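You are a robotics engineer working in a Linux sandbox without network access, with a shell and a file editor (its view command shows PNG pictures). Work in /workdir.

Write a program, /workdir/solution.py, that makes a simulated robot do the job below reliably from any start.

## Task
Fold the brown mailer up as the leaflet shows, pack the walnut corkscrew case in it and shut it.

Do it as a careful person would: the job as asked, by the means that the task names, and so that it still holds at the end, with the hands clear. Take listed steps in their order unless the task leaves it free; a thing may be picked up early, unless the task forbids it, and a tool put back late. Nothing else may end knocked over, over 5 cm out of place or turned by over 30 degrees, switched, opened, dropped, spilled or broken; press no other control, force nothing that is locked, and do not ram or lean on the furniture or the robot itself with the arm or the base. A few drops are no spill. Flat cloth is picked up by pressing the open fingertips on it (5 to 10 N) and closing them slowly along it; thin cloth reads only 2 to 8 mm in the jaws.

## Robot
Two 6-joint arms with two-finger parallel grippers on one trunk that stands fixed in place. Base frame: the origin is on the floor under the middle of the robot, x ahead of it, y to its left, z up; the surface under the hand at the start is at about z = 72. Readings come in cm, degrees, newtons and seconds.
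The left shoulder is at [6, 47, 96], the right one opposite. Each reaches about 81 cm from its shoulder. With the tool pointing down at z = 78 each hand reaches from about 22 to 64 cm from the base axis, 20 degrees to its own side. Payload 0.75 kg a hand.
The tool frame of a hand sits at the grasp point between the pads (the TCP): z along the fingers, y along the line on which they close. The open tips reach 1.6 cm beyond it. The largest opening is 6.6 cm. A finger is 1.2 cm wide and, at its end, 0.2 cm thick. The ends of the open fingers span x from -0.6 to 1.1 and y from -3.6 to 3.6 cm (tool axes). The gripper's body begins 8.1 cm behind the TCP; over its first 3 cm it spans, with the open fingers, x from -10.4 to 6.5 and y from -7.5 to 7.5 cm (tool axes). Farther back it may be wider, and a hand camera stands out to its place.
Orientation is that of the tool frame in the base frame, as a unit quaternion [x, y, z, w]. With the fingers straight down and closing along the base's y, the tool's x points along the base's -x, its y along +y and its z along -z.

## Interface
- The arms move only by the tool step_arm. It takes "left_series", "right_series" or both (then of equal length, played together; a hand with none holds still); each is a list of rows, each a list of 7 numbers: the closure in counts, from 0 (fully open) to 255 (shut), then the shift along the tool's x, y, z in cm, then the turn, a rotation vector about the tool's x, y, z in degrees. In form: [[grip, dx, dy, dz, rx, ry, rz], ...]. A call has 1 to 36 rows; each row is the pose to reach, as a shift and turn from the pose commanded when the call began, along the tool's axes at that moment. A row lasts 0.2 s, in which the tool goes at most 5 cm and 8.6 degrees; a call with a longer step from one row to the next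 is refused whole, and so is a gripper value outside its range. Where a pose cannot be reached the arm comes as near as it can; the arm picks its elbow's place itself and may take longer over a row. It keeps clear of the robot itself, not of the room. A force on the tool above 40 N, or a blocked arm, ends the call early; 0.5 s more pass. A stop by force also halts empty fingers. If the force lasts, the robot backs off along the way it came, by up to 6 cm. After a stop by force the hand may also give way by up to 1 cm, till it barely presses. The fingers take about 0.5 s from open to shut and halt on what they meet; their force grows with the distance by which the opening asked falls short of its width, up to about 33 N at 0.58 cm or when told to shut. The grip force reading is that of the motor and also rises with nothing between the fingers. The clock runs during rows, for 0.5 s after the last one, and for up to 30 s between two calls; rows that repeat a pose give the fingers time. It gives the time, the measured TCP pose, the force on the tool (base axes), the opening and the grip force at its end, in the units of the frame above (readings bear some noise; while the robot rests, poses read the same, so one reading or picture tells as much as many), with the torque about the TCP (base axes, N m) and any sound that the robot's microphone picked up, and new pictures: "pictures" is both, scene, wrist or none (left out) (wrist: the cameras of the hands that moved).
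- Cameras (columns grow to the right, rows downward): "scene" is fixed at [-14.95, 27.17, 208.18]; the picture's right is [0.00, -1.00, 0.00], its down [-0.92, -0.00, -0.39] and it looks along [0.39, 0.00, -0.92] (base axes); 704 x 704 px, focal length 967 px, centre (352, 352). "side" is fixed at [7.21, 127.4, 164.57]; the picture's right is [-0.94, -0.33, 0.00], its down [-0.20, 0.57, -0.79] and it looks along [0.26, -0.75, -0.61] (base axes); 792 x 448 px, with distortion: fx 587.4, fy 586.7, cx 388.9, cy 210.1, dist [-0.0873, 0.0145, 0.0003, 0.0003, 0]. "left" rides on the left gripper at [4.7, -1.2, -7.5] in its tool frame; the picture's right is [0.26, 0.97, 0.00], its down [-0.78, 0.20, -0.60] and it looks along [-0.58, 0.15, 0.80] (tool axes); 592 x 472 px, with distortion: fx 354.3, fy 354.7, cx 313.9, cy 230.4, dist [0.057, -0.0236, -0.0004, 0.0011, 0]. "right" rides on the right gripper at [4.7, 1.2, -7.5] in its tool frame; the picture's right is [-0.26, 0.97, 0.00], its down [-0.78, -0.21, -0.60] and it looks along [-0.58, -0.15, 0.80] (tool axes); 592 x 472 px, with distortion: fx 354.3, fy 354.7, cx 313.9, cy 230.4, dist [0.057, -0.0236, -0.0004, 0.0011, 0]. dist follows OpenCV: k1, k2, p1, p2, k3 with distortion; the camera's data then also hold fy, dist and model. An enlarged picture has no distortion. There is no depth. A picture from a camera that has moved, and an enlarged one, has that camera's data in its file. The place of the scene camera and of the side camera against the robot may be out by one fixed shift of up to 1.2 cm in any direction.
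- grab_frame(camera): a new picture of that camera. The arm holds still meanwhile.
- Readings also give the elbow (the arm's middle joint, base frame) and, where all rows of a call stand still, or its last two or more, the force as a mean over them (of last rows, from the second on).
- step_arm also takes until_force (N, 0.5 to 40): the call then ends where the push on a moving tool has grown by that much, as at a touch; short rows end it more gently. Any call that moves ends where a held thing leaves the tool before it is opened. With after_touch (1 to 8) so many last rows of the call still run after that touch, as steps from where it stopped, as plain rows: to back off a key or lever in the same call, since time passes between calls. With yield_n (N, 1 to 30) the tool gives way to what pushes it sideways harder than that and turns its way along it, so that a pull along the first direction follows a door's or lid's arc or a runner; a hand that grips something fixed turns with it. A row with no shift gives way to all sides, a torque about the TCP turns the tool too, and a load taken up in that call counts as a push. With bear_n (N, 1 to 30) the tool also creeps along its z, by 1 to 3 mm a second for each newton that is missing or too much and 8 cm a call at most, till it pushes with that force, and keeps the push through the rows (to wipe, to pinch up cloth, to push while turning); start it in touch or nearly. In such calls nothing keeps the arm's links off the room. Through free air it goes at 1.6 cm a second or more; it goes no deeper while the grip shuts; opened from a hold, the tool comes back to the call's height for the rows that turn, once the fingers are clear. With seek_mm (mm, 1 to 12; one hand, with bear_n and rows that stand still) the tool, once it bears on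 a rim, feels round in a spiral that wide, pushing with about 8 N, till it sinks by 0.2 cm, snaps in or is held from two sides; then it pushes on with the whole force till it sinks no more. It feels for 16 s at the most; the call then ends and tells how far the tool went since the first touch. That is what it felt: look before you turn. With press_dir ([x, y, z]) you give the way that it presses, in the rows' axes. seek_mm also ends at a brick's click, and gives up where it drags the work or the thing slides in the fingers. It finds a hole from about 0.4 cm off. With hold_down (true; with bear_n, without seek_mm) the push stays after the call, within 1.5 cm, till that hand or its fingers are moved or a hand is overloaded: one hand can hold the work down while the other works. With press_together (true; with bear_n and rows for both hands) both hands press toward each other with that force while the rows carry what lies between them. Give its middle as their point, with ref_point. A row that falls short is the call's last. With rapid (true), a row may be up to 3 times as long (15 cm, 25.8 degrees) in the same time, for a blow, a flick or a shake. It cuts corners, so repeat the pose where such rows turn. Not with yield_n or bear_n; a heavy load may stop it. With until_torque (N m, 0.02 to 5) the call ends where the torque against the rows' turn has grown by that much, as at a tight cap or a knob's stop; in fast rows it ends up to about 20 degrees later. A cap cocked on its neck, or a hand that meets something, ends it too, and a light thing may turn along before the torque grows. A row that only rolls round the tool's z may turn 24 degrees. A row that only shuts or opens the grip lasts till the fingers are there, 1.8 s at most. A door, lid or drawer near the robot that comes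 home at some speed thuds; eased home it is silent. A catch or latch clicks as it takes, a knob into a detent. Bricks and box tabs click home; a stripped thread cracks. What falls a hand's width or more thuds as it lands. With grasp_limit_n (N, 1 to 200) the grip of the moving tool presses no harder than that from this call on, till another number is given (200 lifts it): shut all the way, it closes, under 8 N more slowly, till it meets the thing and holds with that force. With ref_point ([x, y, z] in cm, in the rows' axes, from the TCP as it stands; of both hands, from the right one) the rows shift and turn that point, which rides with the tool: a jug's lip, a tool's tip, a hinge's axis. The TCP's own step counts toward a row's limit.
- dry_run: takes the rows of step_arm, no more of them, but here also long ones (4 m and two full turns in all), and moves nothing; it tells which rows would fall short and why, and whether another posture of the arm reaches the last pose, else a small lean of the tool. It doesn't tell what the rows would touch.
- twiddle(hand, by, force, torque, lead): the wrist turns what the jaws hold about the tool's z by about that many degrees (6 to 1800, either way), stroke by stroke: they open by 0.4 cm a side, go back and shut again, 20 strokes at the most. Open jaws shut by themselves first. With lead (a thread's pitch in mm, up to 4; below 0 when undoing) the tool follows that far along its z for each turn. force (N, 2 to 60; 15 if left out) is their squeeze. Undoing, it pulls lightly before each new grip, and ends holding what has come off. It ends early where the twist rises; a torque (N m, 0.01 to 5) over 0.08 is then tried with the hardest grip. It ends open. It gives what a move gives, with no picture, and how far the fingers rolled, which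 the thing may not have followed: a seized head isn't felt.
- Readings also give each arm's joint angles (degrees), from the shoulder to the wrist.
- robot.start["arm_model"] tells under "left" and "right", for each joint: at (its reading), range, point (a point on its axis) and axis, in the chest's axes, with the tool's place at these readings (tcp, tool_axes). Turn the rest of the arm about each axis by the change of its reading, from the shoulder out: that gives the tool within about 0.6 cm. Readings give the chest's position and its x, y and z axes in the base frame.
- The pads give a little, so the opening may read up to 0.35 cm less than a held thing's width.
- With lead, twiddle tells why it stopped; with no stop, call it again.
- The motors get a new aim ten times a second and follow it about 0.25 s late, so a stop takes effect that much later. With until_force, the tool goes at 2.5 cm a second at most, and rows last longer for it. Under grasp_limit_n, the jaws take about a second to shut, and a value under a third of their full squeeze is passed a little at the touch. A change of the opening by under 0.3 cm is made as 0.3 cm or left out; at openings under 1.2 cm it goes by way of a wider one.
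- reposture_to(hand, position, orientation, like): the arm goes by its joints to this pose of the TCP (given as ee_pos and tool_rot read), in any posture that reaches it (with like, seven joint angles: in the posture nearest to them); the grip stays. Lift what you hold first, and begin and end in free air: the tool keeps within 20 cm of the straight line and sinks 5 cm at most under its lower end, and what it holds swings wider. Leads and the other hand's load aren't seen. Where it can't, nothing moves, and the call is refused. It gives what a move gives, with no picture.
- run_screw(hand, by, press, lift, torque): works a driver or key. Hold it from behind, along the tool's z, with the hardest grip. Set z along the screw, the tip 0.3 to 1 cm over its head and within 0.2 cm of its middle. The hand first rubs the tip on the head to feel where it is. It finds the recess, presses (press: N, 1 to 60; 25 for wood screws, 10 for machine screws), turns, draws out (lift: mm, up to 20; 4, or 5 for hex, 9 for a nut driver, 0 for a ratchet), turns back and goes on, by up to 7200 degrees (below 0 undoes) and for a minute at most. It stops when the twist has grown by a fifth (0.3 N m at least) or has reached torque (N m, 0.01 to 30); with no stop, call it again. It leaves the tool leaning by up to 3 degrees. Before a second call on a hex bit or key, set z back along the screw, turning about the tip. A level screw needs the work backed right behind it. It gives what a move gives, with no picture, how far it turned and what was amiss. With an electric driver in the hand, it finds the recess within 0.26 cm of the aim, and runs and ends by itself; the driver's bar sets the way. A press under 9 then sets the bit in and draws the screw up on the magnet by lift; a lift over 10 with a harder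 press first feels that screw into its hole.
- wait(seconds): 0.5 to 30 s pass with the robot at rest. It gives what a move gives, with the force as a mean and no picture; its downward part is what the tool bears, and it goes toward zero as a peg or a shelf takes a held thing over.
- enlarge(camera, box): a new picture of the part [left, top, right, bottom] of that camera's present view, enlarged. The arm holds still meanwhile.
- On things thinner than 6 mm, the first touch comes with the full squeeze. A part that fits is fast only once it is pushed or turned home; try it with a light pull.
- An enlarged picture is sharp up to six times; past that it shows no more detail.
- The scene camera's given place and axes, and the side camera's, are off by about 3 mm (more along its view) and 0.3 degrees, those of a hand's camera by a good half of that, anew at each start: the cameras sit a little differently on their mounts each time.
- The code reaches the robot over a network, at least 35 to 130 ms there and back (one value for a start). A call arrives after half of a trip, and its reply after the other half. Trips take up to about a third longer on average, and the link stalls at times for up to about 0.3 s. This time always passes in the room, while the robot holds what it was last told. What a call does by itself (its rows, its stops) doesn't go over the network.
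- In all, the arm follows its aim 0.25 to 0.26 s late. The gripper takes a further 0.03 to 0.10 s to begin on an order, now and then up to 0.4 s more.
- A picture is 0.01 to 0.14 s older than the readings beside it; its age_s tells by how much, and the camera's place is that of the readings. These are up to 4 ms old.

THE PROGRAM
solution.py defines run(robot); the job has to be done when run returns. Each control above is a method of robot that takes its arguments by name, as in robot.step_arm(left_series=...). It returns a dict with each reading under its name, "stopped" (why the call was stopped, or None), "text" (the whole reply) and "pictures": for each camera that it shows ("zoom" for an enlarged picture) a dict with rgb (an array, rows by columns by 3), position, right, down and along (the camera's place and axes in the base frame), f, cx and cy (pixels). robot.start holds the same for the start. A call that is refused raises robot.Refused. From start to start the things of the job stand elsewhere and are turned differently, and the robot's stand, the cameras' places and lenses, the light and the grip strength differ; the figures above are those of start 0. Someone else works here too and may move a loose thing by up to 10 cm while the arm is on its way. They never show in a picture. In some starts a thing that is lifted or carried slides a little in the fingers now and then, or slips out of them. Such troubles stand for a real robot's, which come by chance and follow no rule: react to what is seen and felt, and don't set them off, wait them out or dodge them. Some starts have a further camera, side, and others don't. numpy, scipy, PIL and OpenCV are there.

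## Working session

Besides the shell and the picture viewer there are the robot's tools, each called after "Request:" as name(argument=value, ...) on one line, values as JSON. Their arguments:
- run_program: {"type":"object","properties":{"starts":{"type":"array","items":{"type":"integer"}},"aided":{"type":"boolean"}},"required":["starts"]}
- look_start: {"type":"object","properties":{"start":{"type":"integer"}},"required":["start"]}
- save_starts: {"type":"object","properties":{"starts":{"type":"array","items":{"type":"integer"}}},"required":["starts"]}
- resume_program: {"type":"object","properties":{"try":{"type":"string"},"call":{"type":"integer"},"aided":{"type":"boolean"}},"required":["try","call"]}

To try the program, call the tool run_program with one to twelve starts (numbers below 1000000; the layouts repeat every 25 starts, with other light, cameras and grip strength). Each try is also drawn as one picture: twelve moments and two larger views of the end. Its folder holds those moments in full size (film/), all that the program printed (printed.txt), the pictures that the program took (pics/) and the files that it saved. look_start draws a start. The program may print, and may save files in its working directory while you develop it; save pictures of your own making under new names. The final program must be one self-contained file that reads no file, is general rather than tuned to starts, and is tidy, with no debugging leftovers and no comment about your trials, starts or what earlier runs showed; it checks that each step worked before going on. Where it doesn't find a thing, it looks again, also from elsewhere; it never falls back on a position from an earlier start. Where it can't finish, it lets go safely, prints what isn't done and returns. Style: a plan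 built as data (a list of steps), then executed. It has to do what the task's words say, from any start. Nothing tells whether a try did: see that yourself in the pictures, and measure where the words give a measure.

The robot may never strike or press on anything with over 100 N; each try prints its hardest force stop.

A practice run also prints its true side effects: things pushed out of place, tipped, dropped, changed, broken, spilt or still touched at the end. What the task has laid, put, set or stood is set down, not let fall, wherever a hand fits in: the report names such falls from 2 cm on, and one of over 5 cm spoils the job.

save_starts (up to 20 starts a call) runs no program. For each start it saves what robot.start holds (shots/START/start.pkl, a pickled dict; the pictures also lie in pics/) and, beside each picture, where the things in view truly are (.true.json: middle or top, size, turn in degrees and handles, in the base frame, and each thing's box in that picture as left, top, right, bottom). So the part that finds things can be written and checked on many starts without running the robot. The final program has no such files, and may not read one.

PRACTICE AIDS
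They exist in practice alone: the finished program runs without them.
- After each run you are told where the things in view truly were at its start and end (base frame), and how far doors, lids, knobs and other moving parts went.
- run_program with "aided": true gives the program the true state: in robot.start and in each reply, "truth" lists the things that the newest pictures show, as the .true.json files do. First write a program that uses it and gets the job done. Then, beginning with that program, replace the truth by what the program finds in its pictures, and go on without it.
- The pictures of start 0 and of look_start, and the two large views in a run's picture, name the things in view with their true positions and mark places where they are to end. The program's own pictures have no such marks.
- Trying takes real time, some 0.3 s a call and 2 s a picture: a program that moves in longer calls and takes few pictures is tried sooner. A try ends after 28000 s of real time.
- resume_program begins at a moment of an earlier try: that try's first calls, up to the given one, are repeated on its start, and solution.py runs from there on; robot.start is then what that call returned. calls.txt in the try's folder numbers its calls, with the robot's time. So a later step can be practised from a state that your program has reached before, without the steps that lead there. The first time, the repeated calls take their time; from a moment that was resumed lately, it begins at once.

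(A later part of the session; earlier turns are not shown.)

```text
truly, parts that move: brown mailer left inner wall turns from 90 (shut) to 0 (open) degrees: 0 at the start, 0 to 108.1 on the way, 98.5 at the end; brown mailer left wall top turns from 90 (shut) to 0 (open) degrees: -0 at the start, -0 to 98.5 on the way, 80.5 at the end; brown mailer left outer wall turns from 90 (shut) to 0 (open) degrees: -0 at the start, -0 to 90.7 on the way, 89.5 at the end; brown mailer left back ear turns from 90 (shut) to 0 (open) degrees: 0 at the start, -31.1 to 149.5 on the way, 89.4 at the end; brown mailer left front ear turns from 90 (shut) to 0 (open) degrees: -0 at the start, -24.4 to 167.7 on the way, 89.5 at the end; brown mailer left lid wing turns from 90 (shut) to 0 (open) degrees: 0 at the start, 0 to 172 on the way, 98.1 at the end; brown mailer back wall turns from 90 (shut) to 0 (open) degrees: -0 at the start, -0 to 149.1 on the way, 91.2 at the end; brown mailer front wall turns from 90 (shut) to 0 (open) degrees: 0 at the start, 0 to 144.9 on the way, 89.3 at the end
Done: the case is in the mailer and the mailer is shut.

start 119: the program ran to its end; ended at 1174 s after 498 calls; force stops 1, the hardest at 40 N; side effects: none; picture: runs/086_start119/film.png
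truly, at the start (base frame, cm): brown mailer middle [33.7, 14.2, 72.1], turned -107.0 degrees; walnut corkscrew case middle [58.9, -11.6, 73.4], turned 161.0 degrees; brown mailer inside top [34.1, 14.1, 72.3], turned -107.0 degrees; brown mailer left outer wall middle [36.9, 25.0, 72.1], turned to -0.0 degrees (shut 90.0, open 0.0); brown mailer left wall top middle [37.7, 27.6, 72.1], turned to -0.0 degrees (shut 90.0, open 0.0); brown mailer left front ear middle [29.6, 26.6, 72.1], turned to -0.0 degrees (shut 90.0, open 0.0); brown mailer left inner wall middle [38.4, 30.2, 72.1], turned to 0.0 degrees (shut 90.0, open 0.0); brown mailer left back ear middle [43.8, 22.4, 72.1], turned to 0.0 degrees (shut 90.0, open 0.0); brown mailer front wall middle [26.5, 16.4, 72.1], turned to 0.0 degrees (shut 90.0, open 0.0); brown mailer back wall middle [40.9, 12.1, 72.1], turned to -0.0 degrees (shut 90.0, open 0.0); brown mailer left lid wing middle [50.8, 19.0, 72.1], turned to 0.0 degrees (shut 90.0, open 0.0); brown mailer lid middle [48.0, 10.0, 72.1], turned to -0.0 degrees (shut 90.0, open 0.0); brown mailer right outer wall middle [30.5, 3.5, 72.1], turned to -0.0 degrees (shut 90.0, open 0.0); brown mailer right front ear middle [23.5, 6.1, 72.1], turned to -0.0 degrees (shut 90.0, open 0.0); brown mailer right back ear middle [37.7, 1.9, 72.1], turned to 0.0 degrees (shut 90.0, open 0.0); brown mailer right wall top middle [29.7, 0.8, 72.1], turned to 0.0 degrees (shut 90.0, open 0.0)
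truly, at the end (base frame, cm): brown mailer middle [39.6, 1.8, 72.1], turned -87.0 degrees; walnut corkscrew case middle [40.3, 1.9, 73.7], turned -90.0 degrees; brown mailer inside top [40.0, 1.8, 72.3], turned -87.0 degrees; brown mailer left wall top middle [39.1, 10.3, 77.0], turned to 81.9 degrees (shut 90.0, open 0.0); brown mailer left front ear middle [36.2, 10.1, 74.4], turned to 89.4 degrees (shut 90.0, open 0.0); brown mailer left outer wall middle [39.1, 10.6, 74.6], turned to 89.5 degrees (shut 90.0, open 0.0); brown mailer left inner wall middle [39.2, 9.9, 74.7], turned to 97.2 degrees (shut 90.0, open 0.0); brown mailer left lid wing middle [39.2, 9.2, 75.0], turned to 98.0 degrees (shut 90.0, open 0.0); brown mailer left back ear middle [42.0, 10.4, 74.4], turned to 89.4 degrees (shut 90.0, open 0.0); brown mailer right wall top middle [40.1, -6.7, 77.0], turned to 82.4 degrees (shut 90.0, open 0.0); brown mailer right front ear middle [37.2, -6.9, 74.4], turned to 89.4 degrees (shut 90.0, open 0.0); brown mailer right outer wall middle [40.1, -7.1, 74.6], turned to 89.4 degrees (shut 90.0, open 0.0); brown mailer right inner wall middle [40.1, -6.4, 74.7], turned to 96.6 degrees (shut 90.0, open 0.0); brown mailer right lid wing middle [40.1, -5.7, 75.0], turned to 97.9 degrees (shut 90.0, open 0.0); brown mailer right back ear middle [43.0, -6.6, 74.4], turned to 89.4 degrees (shut 90.0, open 0.0); brown mailer lid middle [39.7, 1.8, 76.7], turned to 91.5 degrees (shut 90.0, open 0.0)
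truly, parts that move: brown mailer left outer wall turns from 90 (shut) to 0 (open) degrees: -0 at the start, -0 to 90.7 on the way, 89.5 at the end; brown mailer left wall top turns from 90 (shut) to 0 (open) degrees: -0 at the start, -0 to 98.9 on the way, 81.9 at the end; brown mailer left front ear turns from 90 (shut) to 0 (open) degrees: -0 at the start, -57.2 to 156.9 on the way, 89.4 at the end; brown mailer left inner wall turns from 90 (shut) to 0 (open) degrees: 0 at the start, 0 to 110.2 on the way, 97.2 at the end; brown mailer left back ear turns from 90 (shut) to 0 (open) degrees: 0 at the start, -30.7 to 160.5 on the way, 89.4 at the end; brown mailer front wall turns from 90 (shut) to 0 (open) degrees: 0 at the start, 0 to 154.2 on the way, 89.3 at the end; brown mailer back wall turns from 90 (shut) to 0 (open) degrees: -0 at the start, -0.1 to 149.1 on the way, 91.2 at the end; brown mailer left lid wing turns from 90 (shut) to 0 (open) degrees: 0 at the start, -0.5 to 172 on the way, 98 at the end
    stopped: stopped in row 9 (right hand): the force on the tool passed its limit at 40 N (the readings are from after the stop); the commanded pose is now the measured one
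Done: the case is in the mailer and the mailer is shut.
```

```bash
cd /workdir; ls; cat g.sh; ./g.sh 086_start104 | tail -80
```

```text
__pycache__
b.sh
dev
f.sh
g.sh
l.sh
pics
runs
shots
solution.py
src
src_bak_1030
src_bak_1230
start0
state
v
#!/bin/bash
# g.sh run [regex]: one line a step
cd /workdir; cut -c1-150 runs/$1/log.txt | sed 's/^ *//; s/ wall=[0-9]*//; s/ *$//; s/  */ /g' | tr '\n' '|' | sed 's/|# /\n# /g' | grep -E "${2:-.}" | cut -c1-${W:-700}; echo
=> @29.4,3.4 -59 case@46.7,-15.6 52
# calibrate the left arm t=4 call=4|=> @29.4,3.4 -59|=> @29.4,3.4 -59
# calibrate the right arm t=23 call=20|=> @29.4,3.4 -59|=> @29.4,3.4 -59
# move the case out of the way of the front wall t=41 call=36|band 23.375 [ 0.19 -0.05]|took R(-0.0 0.2 0.1) g4.8 F10 @29.2,2.7 -59|set R(0.1 0.2 -0.0) g6.6 F18 @29.2,2.7 -59|=> @29.4,3.4 -59
# set the mailer square for the front wall t=60 call=50|=> @37.8,4.1 -84
# set the mailer square for the front wall t=82 call=60|=> @38.4,4.2 -89
# feel the table with the left hand t=102 call=70|held L(0.1 0.0 0.0) g6.6 F20 @38.2,3.5 -89|=> @38.3,4.3 -89|=> @38.3,4.3 -89
# feel the table with the right hand t=119 call=80|held R(0.1 -0.1 0.1) g6.6 F17 @38.1,3.6 -89|=> @38.2,4.1 -88|=> @38.2,4.1 -88
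# raise the front wall t=136 call=90|held R(0.3 0.1 -0.0) g6.6 F21 @38.0,3.5 -88|lifted L(-0.1 0.2 0.1) g6.6 F11 H(0.5 -0.2 -0.1)F19 F=4 @38.1,3.5 -89|rolled L(-0.4 0.3 -0.4) g6.6 F18 H(0.6 -0.2 -0.0)F19 F=9 @38.2,3.5 -90|half L(0.2 -0.4 -0.3) g6.0 F12 H(0.6 -0.2 -0.0)F19 F=44 @38.3,3.5 -90|over L(0.3 0.0 0.4) g3.0 F27 H(0.6 -0.2 -0.1)F25 F=142 lfe=-13 rfe=-13 @38.3,3.5 -90|dwelt L(0.3 0.2 0.1) g3.0 F16 H(0.5 -0.1 -0.1)F25 F=148 lfe=-33 rfe=-33 @38.3,3.5 -90|off H(0.5 -0.1 -0.0)F23 F=88 lfe=-15 rfe=-15 @38.3,3.5 -90|=> F=88 lfe=-16 rfe=-15 @38.5,4.2 -90
# set the mailer square for the back wall t=197 call=108|gripped R(-0.1 0.1 -0.0) g0.2 F13 F=89 @38.4,3.6 -90|=> @34.3,2.4 -85
# lift the lid t=218 call=119|held R(0.3 -0.0 -0.1) g6.6 F20 F=88 @34.1,1.7 -85|lifted L(-0.1 -0.1 0.1) g6.6 F27 H(0.2 -0.0 -0.1)F24 B=6 F=88 lid=5 @34.0,1.8 -85|rolled L(-0.2 -0.2 0.1) g6.6 F22 H(0.2 -0.0 -0.1)F24 B=8 F=88 lw=3 lid=7 @34.0,1.8 -85|past L(-0.2 -0.3 0.1) g6.6 F17 H(0.2 -0.0 -0.1)F19 B=29 F=88 lw=8 lid=13 @34.0,1.8 -85|up L(0.1 -0.0 0.0) g6.6 F16 H(0.2 -0.0 -0.1)F21 B=76 F=88 lw=7 lid=10 @34.0,1.8 -85|off H(0.2 -0.0 -0.1)F20 B=38 F=88 @34.0,1.8 -85|=> B=37 @34.2,2.4 -85
# raise the back wall t=269 call=138|held R(0.1 0.1 -0.0) g6.6 F18 B=38 F=88 @34.0,1.7 -85|upright L(0.2 -0.1 0.0) g0.0 F18 H(0.1 0.0 -0.0)F18 B=112 F=88 lid=8 @33.5,1.8 -84|over L(0.7 -1.2 1.1) g0.0 F28 H(0.2 0.1 -0.0)F19 B=142 F=87 lbe=-10 lid=21 rbe=-10 @33.4,1.8 -84|off H(0.2 0.0 -0.0)F17 B=89 F=84 lbe=-15 lid=8 rbe=-15 @33.2,1.8 -83|=> B=87 lbe=-13 lid=10 rbe=-13 @33.2,2.3 -83 (scene: lid=50)
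# fold in the left back ear t=323 call=158|gripped R(0.1 0.1 -0.1) g0.2 F14 B=87 F=88 rbe=-15 @33.1,1.6 -82|TXT left hand out of reach, approached as far as the arm can: row 11 (row 11: the arm would meet the robot's body; short by 0.8 cm and 3.0 degre|FAIL <run_path>.Failed: a pose was out of reach|TXT left hand out of reach, approached as far as the arm can: row 4 (row 4: the arm would meet the robot's body; short by 0.5 cm and 0.0 degrees|TXT left hand out of reach, approached as far as the arm can: row 5 (row 5: the arm would meet the robot's body; short by 0.6 cm and 0.0 degrees|=> lbe=47 @33.1,0.7 -84
# set the mailer square for the back wall t=378 call=179|gripped R(0.1 0.2 -0.4) g0.2 F15 B=88 F=88 rbe=-15 @33.1,-0.1 -84|=> @34.3,2.3 -86
# fold in the left back ear t=400 call=190|gripped R(0.2 -0.1 -0.3) g0.2 F11 B=87 F=89 rbe=-15 @34.0,1.5 -86|over L(-0.4 0.4 -0.2) g0.0 F12 H(0.2 -0.1 -0.3)F13 B=75 F=88 lbe=159 rbe=-15 @34.0,1.4 -86|off H(0.3 -0.2 -0.3)F12 B=75 F=88 lbe=96 rbe=-15 @34.0,1.4 -86|=> B=75 lbe=95 @34.2,2.1 -86
# set the mailer square for the ears and side walls t=451 call=205|gripped R(-0.1 0.1 0.0) g0.2 F12 B=75 F=88 rbe=-15 @34.1,1.3 -86|=> @38.0,2.5 -88
# fold in the left front ear t=473 call=216|gripped R(-0.1 -0.0 -0.1) g0.2 F12 B=75 F=88 rbe=-15 @37.7,1.8 -88|over L(0.1 -0.7 -0.0) g3.7 F10 H(0.0 -0.1 -0.2)F13 B=75 F=89 lfe=163 rbe=-15 @37.7,1.7 -88|off H(0.0 -0.0 -0.2)F13 B=75 F=89 lfe=96 rbe=-15 @37.7,1.7 -88|=> lfe=96 @37.9,2.5 -88
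# fold in the right back ear t=518 call=231|gripped L(0.1 -0.0 -0.0) g0.2 F14 B=75 F=88 rbe=-15 @37.8,1.8 -88|over R(0.5 0.5 -0.0) g0.0 F11 H(0.1 0.0 -0.0)F17 B=76 F=89 rbe=153 @37.8,1.8 -88|off H(0.0 -0.0 -0.1)F14 B=76 F=88 rbe=92 @37.8,1.8 -88|=> rbe=92 @38.0,2.4 -88
# fold in the right front ear t=570 call=246|gripped L(0.2 -0.1 -0.0) g0.2 F13 B=76 F=88 rbe=92 @37.9,1.7 -88|over R(-0.2 -0.6 -0.1) g3.7 F9 H(0.0 -0.1 -0.0)F16 B=76 F=89 rbe=92 rfe=165 @37.8,1.9 -88|off H(-0.0 -0.1 -0.0)F14 B=76 F=89 rbe=92 rfe=98 @37.8,1.9 -88|=> rfe=98 @38.3,2.5 -87
# set the back wall upright t=616 call=261|gripped L(0.1 -0.1 -0.2) g0.2 F11 B=76 F=89 rbe=92 rfe=98 @38.2,1.8 -87|nudged R(0.2 0.4 -0.4) g0.0 F16 H(0.1 -0.1 -0.2)F13 B=93 F=90 rbe=92 rfe=98 @38.2,1.8 -87 t2|off H(0.0 -0.1 -0.2)F14 B=89 F=88 rbe=92 rfe=98 @38.2,1.8 -87|=> B=89 @38.4,2.5 -87
# raise the right outer wall t=645 call=275|gripped L(0.2 -0.0 0.1) g0.2 F17 B=88 F=88 rbe=92 rfe=98 @38.4,1.8 -87|tilted L(-0.0 0.2 -0.1) g0.2 F14 B=88 F=87 rfe=98 @38.5,2.0 -86 t6|under R(0.7 0.7 0.1) g2.0 F10 H(-0.6 0.4 1.2)F12 B=88 F=87 rbe=92 rfe=98 @38.7,2.4 -86 t6|down R(-0.2 0.5 0.1) g2.0 F11 H(-0.5 0.5 -0.1)F30 B=87 F=91 rbe=92 rfe=98 ri=11 ro=13 rt=12 @38.7,2.7 -86|up R(-0.6 -0.6 -0.1) g2.0 F11 H(-0.4 0.5 -0.2)F26 B=87 F=91 rbe=92 rfe=98 ri=5 ro=89 rt=6 @38.7,2.6 -86|over R(-0.2 -0.1 -0.0) g2.0 F14 H(-0.4 0.5 -0.2)F25 B=87 F=91 rbe=97 rfe=98 ri=9 ro=91 rt=70 @38.8,2.6 -86|off H(-0.4 0.5 -0.2)F22 B=87 F=90 rfe=98 ro=51 rt=40 @38.8,2.5 -86|=> ro=49 rt=45 @39.0,2.9 -87 (scene: rt=66)
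# roll in the right inner wall t=705 call=298|gripped L(0.2 -0.1 -0.1) g0.2 F13 B=86 F=89 rbe=92 rfe=98 ro=51 @38.8,2.3 -86|t106 R(-0.0 -0.1 -0.2) g4.1 F11 H(0.1 -0.1 -0.1)F15 B=86 F=88 rbe=92 rfe=98 ri=14 ro=90 rt=98 @38.8,2.4 -87|t160 R(-0.3 -0.1 0.1) g2.5 F8 H(0.0 -0.2 -0.1)F16 B=86 F=88 rbe=90 rfe=93 ri=58 ro=90 rt=98 @38.8,2.4 -87|clamp R(-0.4 0.0 0.5) g2.2 F20 H(0.0 -0.1 -0.1)F14 B=86 F=88 rbe=90 rfe=90 ri=69 ro=90 rt=90 @38.8,2.5 -86|rock R(0.1 0.2 0.3) g1.1 F4 H(-0.0 -0.1 -0.1)F17 B=86 F=88 rbe=90 rfe=90 ri=108 ro=90 rt=70 @38.8,2.5 -86|TXT heard: click|rock R(-0.3 0.2 0.4) g0.9 F18 H(-0.0 -0.1 -0.1)F16 B=86 F=88 rbe=90 rfe=90 ri=100 ro=90 rt=80 @38.8,2.5 -86|off H(-0.0 -0.1 -0.1)F16
# raise the left outer wall t=755 call=317|gripped R(-0.2 -0.1 0.2) g0.3 F16 B=89 F=89 rbe=89 rfe=89 ri=99 ro=90 rt=80 @38.8,2.4 -86 t2|tilted R(-0.1 -0.1 0.1) g0.2 F14 B=89 F=89 rbe=89 rfe=89 ri=99 ro=90 rt=80 @38.5,2.3 -85 t7|under L(-0.5 0.6 -0.0) g2.0 F10 H(0.7 0.1 0.7)F10 B=89 F=90 rbe=89 rfe=89 ri=99 ro=90 rt=80 @38.8,1.9 -86 t6|down L(0.2 0.2 0.1) g2.0 F9 H(0.5 0.1 0.1)F22 B=89 F=91 li=9 lo=17 lt=10 rbe=89 rfe=89 ri=99 ro=90 rt=80 @38.7,1.8 -85|up L(0.3 -0.3 0.1) g2.0 F11 H(0.5 0.2 0.1)F20 B=89 F=91 li=6 lo=86 lt=7 rbe=89 rfe=89 ri=98 ro=90 rt=80 @38.7,1.8 -85|over L(0.2 -0.0 0.0) g2.0 F14 H(0.5 0.2 0.0)F20 F=91 li=9 lo=91 lt=68 rbe=89 rfe=89 ri=98 ro=90 rt=80 @38.7,1.8 -85|off H(0.4 
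# roll in the left inner wall t=808 call=336|gripped R(-0.2 0.0 0.1) g0.2 F18 B=89 F=90 rbe=89 rfe=89 ri=97 ro=89 rt=82 @38.9,1.8 -85 t2|t106 L(-0.1 0.0 -0.1) g4.2 F13 H(-0.1 -0.0 0.1)F17 B=89 F=89 li=8 lo=91 lt=98 rbe=89 rfe=89 ri=97 ro=90 rt=82 @38.8,1.7 -85 t1|TXT stopped in row 5 (left hand): the held thing left the tool; the commanded pose is now the measured one|t160 L(-0.3 0.5 0.2) g2.3 F3 H(-0.0 -0.0 0.1)F10 B=89 F=89 li=57 lo=91 lt=99 rbe=89 rfe=89 ri=97 ro=89 rt=82 @38.9,1.7 -85|clamp L(-0.1 0.8 0.8) g2.2 F18 H(0.1 0.1 0.1)F12 B=89 F=89 lbe=92 lfe=92 li=63 lo=91 lt=94 rbe=89 rfe=89 ri=97 ro=89 rt=82 @39.1,1.5 -86|rock L(-0.6 0.9 0.7) g1.3 F7 H(0.2 0.1 0.1)F11 B=89 F=89 lbe=89 lfe=8
# set the mailer square for packing t=860 call=358|gripped R(-0.3 -0.1 0.3) g0.3 F14 B=89 F=90 rbe=89 rfe=89 ri=97 ro=89 rt=82 @39.0,1.5 -85 t2|=> @38.5,2.1 -89 lo!90 POSE![ 0.74 -0.01 0.1 ]
# pack the case t=882 call=369|band 24.5 [ 0.16 -0.03]|took R(-0.1 0.3 0.2) g4.8 F13 B=90 F=90 rbe=89 rfe=89 ri=97 ro=90 rt=82 @38.3,2.1 -89|above R(0.1 -0.6 0.1) g4.8 F14 B=90 F=90 rbe=89 rfe=89 ri=97 ro=90 rt=82 @38.3,2.1 -89|in R(-0.1 0.3 0.5) g4.8 F14 B=89 F=89 lid=1 rbe=89 rfe=89 ri=97 ro=90 rt=82 @38.4,2.1 -88|down R(0.0 0.1 0.1) g4.8 F15 B=88 F=89 lid=-5 rbe=89 rfe=89 ri=97 ro=89 rt=82 @38.3,2.1 -88|open R(0.1 0.3 0.2) g5.5 F9 B=88 F=88 lid=-8 rbe=89 rfe=89 ri=97 ro=89 rt=82 @38.2,2.1 -88|off B=89 F=89 lid=-2 rfe=89 ri=97 ro=89 rt=82 @38.3,2.0 -87|=> lid=-2 @38.5,1.9 -87 lo!90 POSE![ 0.8 -0.02 0.23] packed
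# set the mailer square for the lid t=908 call=385|gripped R(-0.2 0.1 0.2) g0.2 F14 B=89 F=90 lid=-2 rbe=89 rfe=89 ri=97 ro=89 rt=82 @38.3,2.0 -86 t1|=> @39.9,1.5 -90 lo!90 POSE![ 0.73 0.01 -0.13]
# fold the right wing t=930 call=396|gripped L(0.1 -0.2 0.1) g0.2 F13 B=90 F=90 lid=0 rbe=89 @39.7,1.5 -90|over R(-0.0 0.4 0.4) g0.0 F15 H(0.1 -0.4 0.1)F17 B=90 F=90 lid=-0 rbe=89 rfe=89 ri=97 ro=89 rw=172 @39.4,1.8 -92|off H(0.1 -0.4 0.0)F12 B=90 lid=-0 rbe=89 ri=97 ro=89 rw=98 @39.4,1.8 -92|=> rw=97 @39.5,1.7 -92 lo!90 POSE![ 0.83 -0.04 -0.25]
# fold the left wing t=968 call=411|gripped R(-0.2 -0.5 -0.0) g0.2 F11 B=90 F=90 lid=2 rbe=89 rfe=89 ri=97 ro=90 @39.4,1.8 -92|over L(-3.2 4.0 1.5) g0.0 F28 H(1.2 0.4 -0.2)F19 B=90 lid=-3 rbe=89 ri=97 tuck=4 @38.4,0.1 -89 t3|off H(0.4 -0.3 -0.2)F14 B=90 lid=-7 rbe=89 rfe=89 ri=97 ro=90 tuck=8 @37.0,-0.6 -77|=> @37.9,0.2 -81 lo!90 POSE![ 0.7 -0.04 -0.11]
# set the mailer square for the lid t=1013 call=430|gripped L(0.5 -0.1 0.4) g0.2 F12 B=90 F=90 lid=-1 rbe=89 rfe=89 ri=97 ro=89 @37.6,0.5 -81|=> @39.8,1.7 -91 lo!90 POSE![ 0.75 -0.01 0.33]
# fold the left wing t=1035 call=441|gripped R(0.1 -0.3 -0.3) g0.2 F17 B=90 F=90 lid=-0 rbe=89 rfe=89 ri=97 ro=89 @39.6,1.7 -91|over L(-3.4 3.9 1.3) g0.0 F27 H(1.3 0.4 -0.4)F16 B=90 lid=-3 rbe=89 ri=97 tuck=4 @38.6,0.1 -87 t3|off H(0.6 -0.4 -0.4)F16 B=90 lid=-5 rbe=89 rfe=89 ri=97 ro=90 tuck=6 @37.4,-0.5 -76|=> @39.1,1.2 -89 lo!90 POSE![0.74 0.02 0.37]
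# fold the left wing t=1079 call=460|gripped R(0.0 -0.3 -0.5) g0.2 F17 B=90 F=90 lid=-0 rbe=89 rfe=89 ri=97 ro=90 @38.9,1.2 -89|over L(-3.1 4.0 1.3) g0.0 F28 H(1.5 0.6 -0.6)F12 B=90 lid=-3 rbe=89 ri=97 ro=90 tuck=4 @37.9,-0.9 -84 t4|off H(0.8 -0.2 -0.6)F15 B=90 lid=-6 rbe=89 rfe=89 ri=97 ro=90 tuck=6 @36.9,-1.4 -74|=> @38.4,0.6 -87 lo!90 POSE![ 0.73 0.05 -0.09]
# set the mailer square for the lid t=1125 call=479|gripped L(0.4 -0.1 0.1) g0.2 F10 B=90 F=90 lid=-1 rbe=89 rfe=89 ri=97 ro=89 @38.1,0.8 -87|=> @39.6,1.8 -92 lo!90 POSE![ 0.75 -0.05 0.25]
# fold the left wing t=1146 call=490|gripped R(0.0 -0.2 -0.2) g0.2 F12 B=90 F=90 lid=-0 rbe=89 rfe=89 ri=97 ro=89 @39.5,1.9 -92|over L(-3.4 4.1 1.3) g0.0 F29 H(1.3 0.4 -0.3)F17 B=90 lid=-7 rbe=89 ri=97 tuck=5 @38.5,0.3 -89|off H(0.7 -0.3 -0.4)F14 B=90 lid=-7 rbe=89 rfe=89 ri=97 ro=90 tuck=8 @37.0,-0.6 -77|=> @38.8,1.4 -90 lo!90 POSE![ 0.81 0.01 -0.21]
# set the mailer square for the lid t=1192 call=509|gripped L(0.6 0.3 0.7) g0.3 F19 B=90 F=90 lid=-1 rbe=89 rfe=89 ri=97 ro=89 @39.0,1.4 -92 t2|=> @39.4,1.3 -92 lo!90 POSE![0.8 0.1 0.28]|FAIL <run_path>.Failed: could not fold the left wing|END Gave up: could not fold the left wing. Not done: shutting the mailer.|
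```

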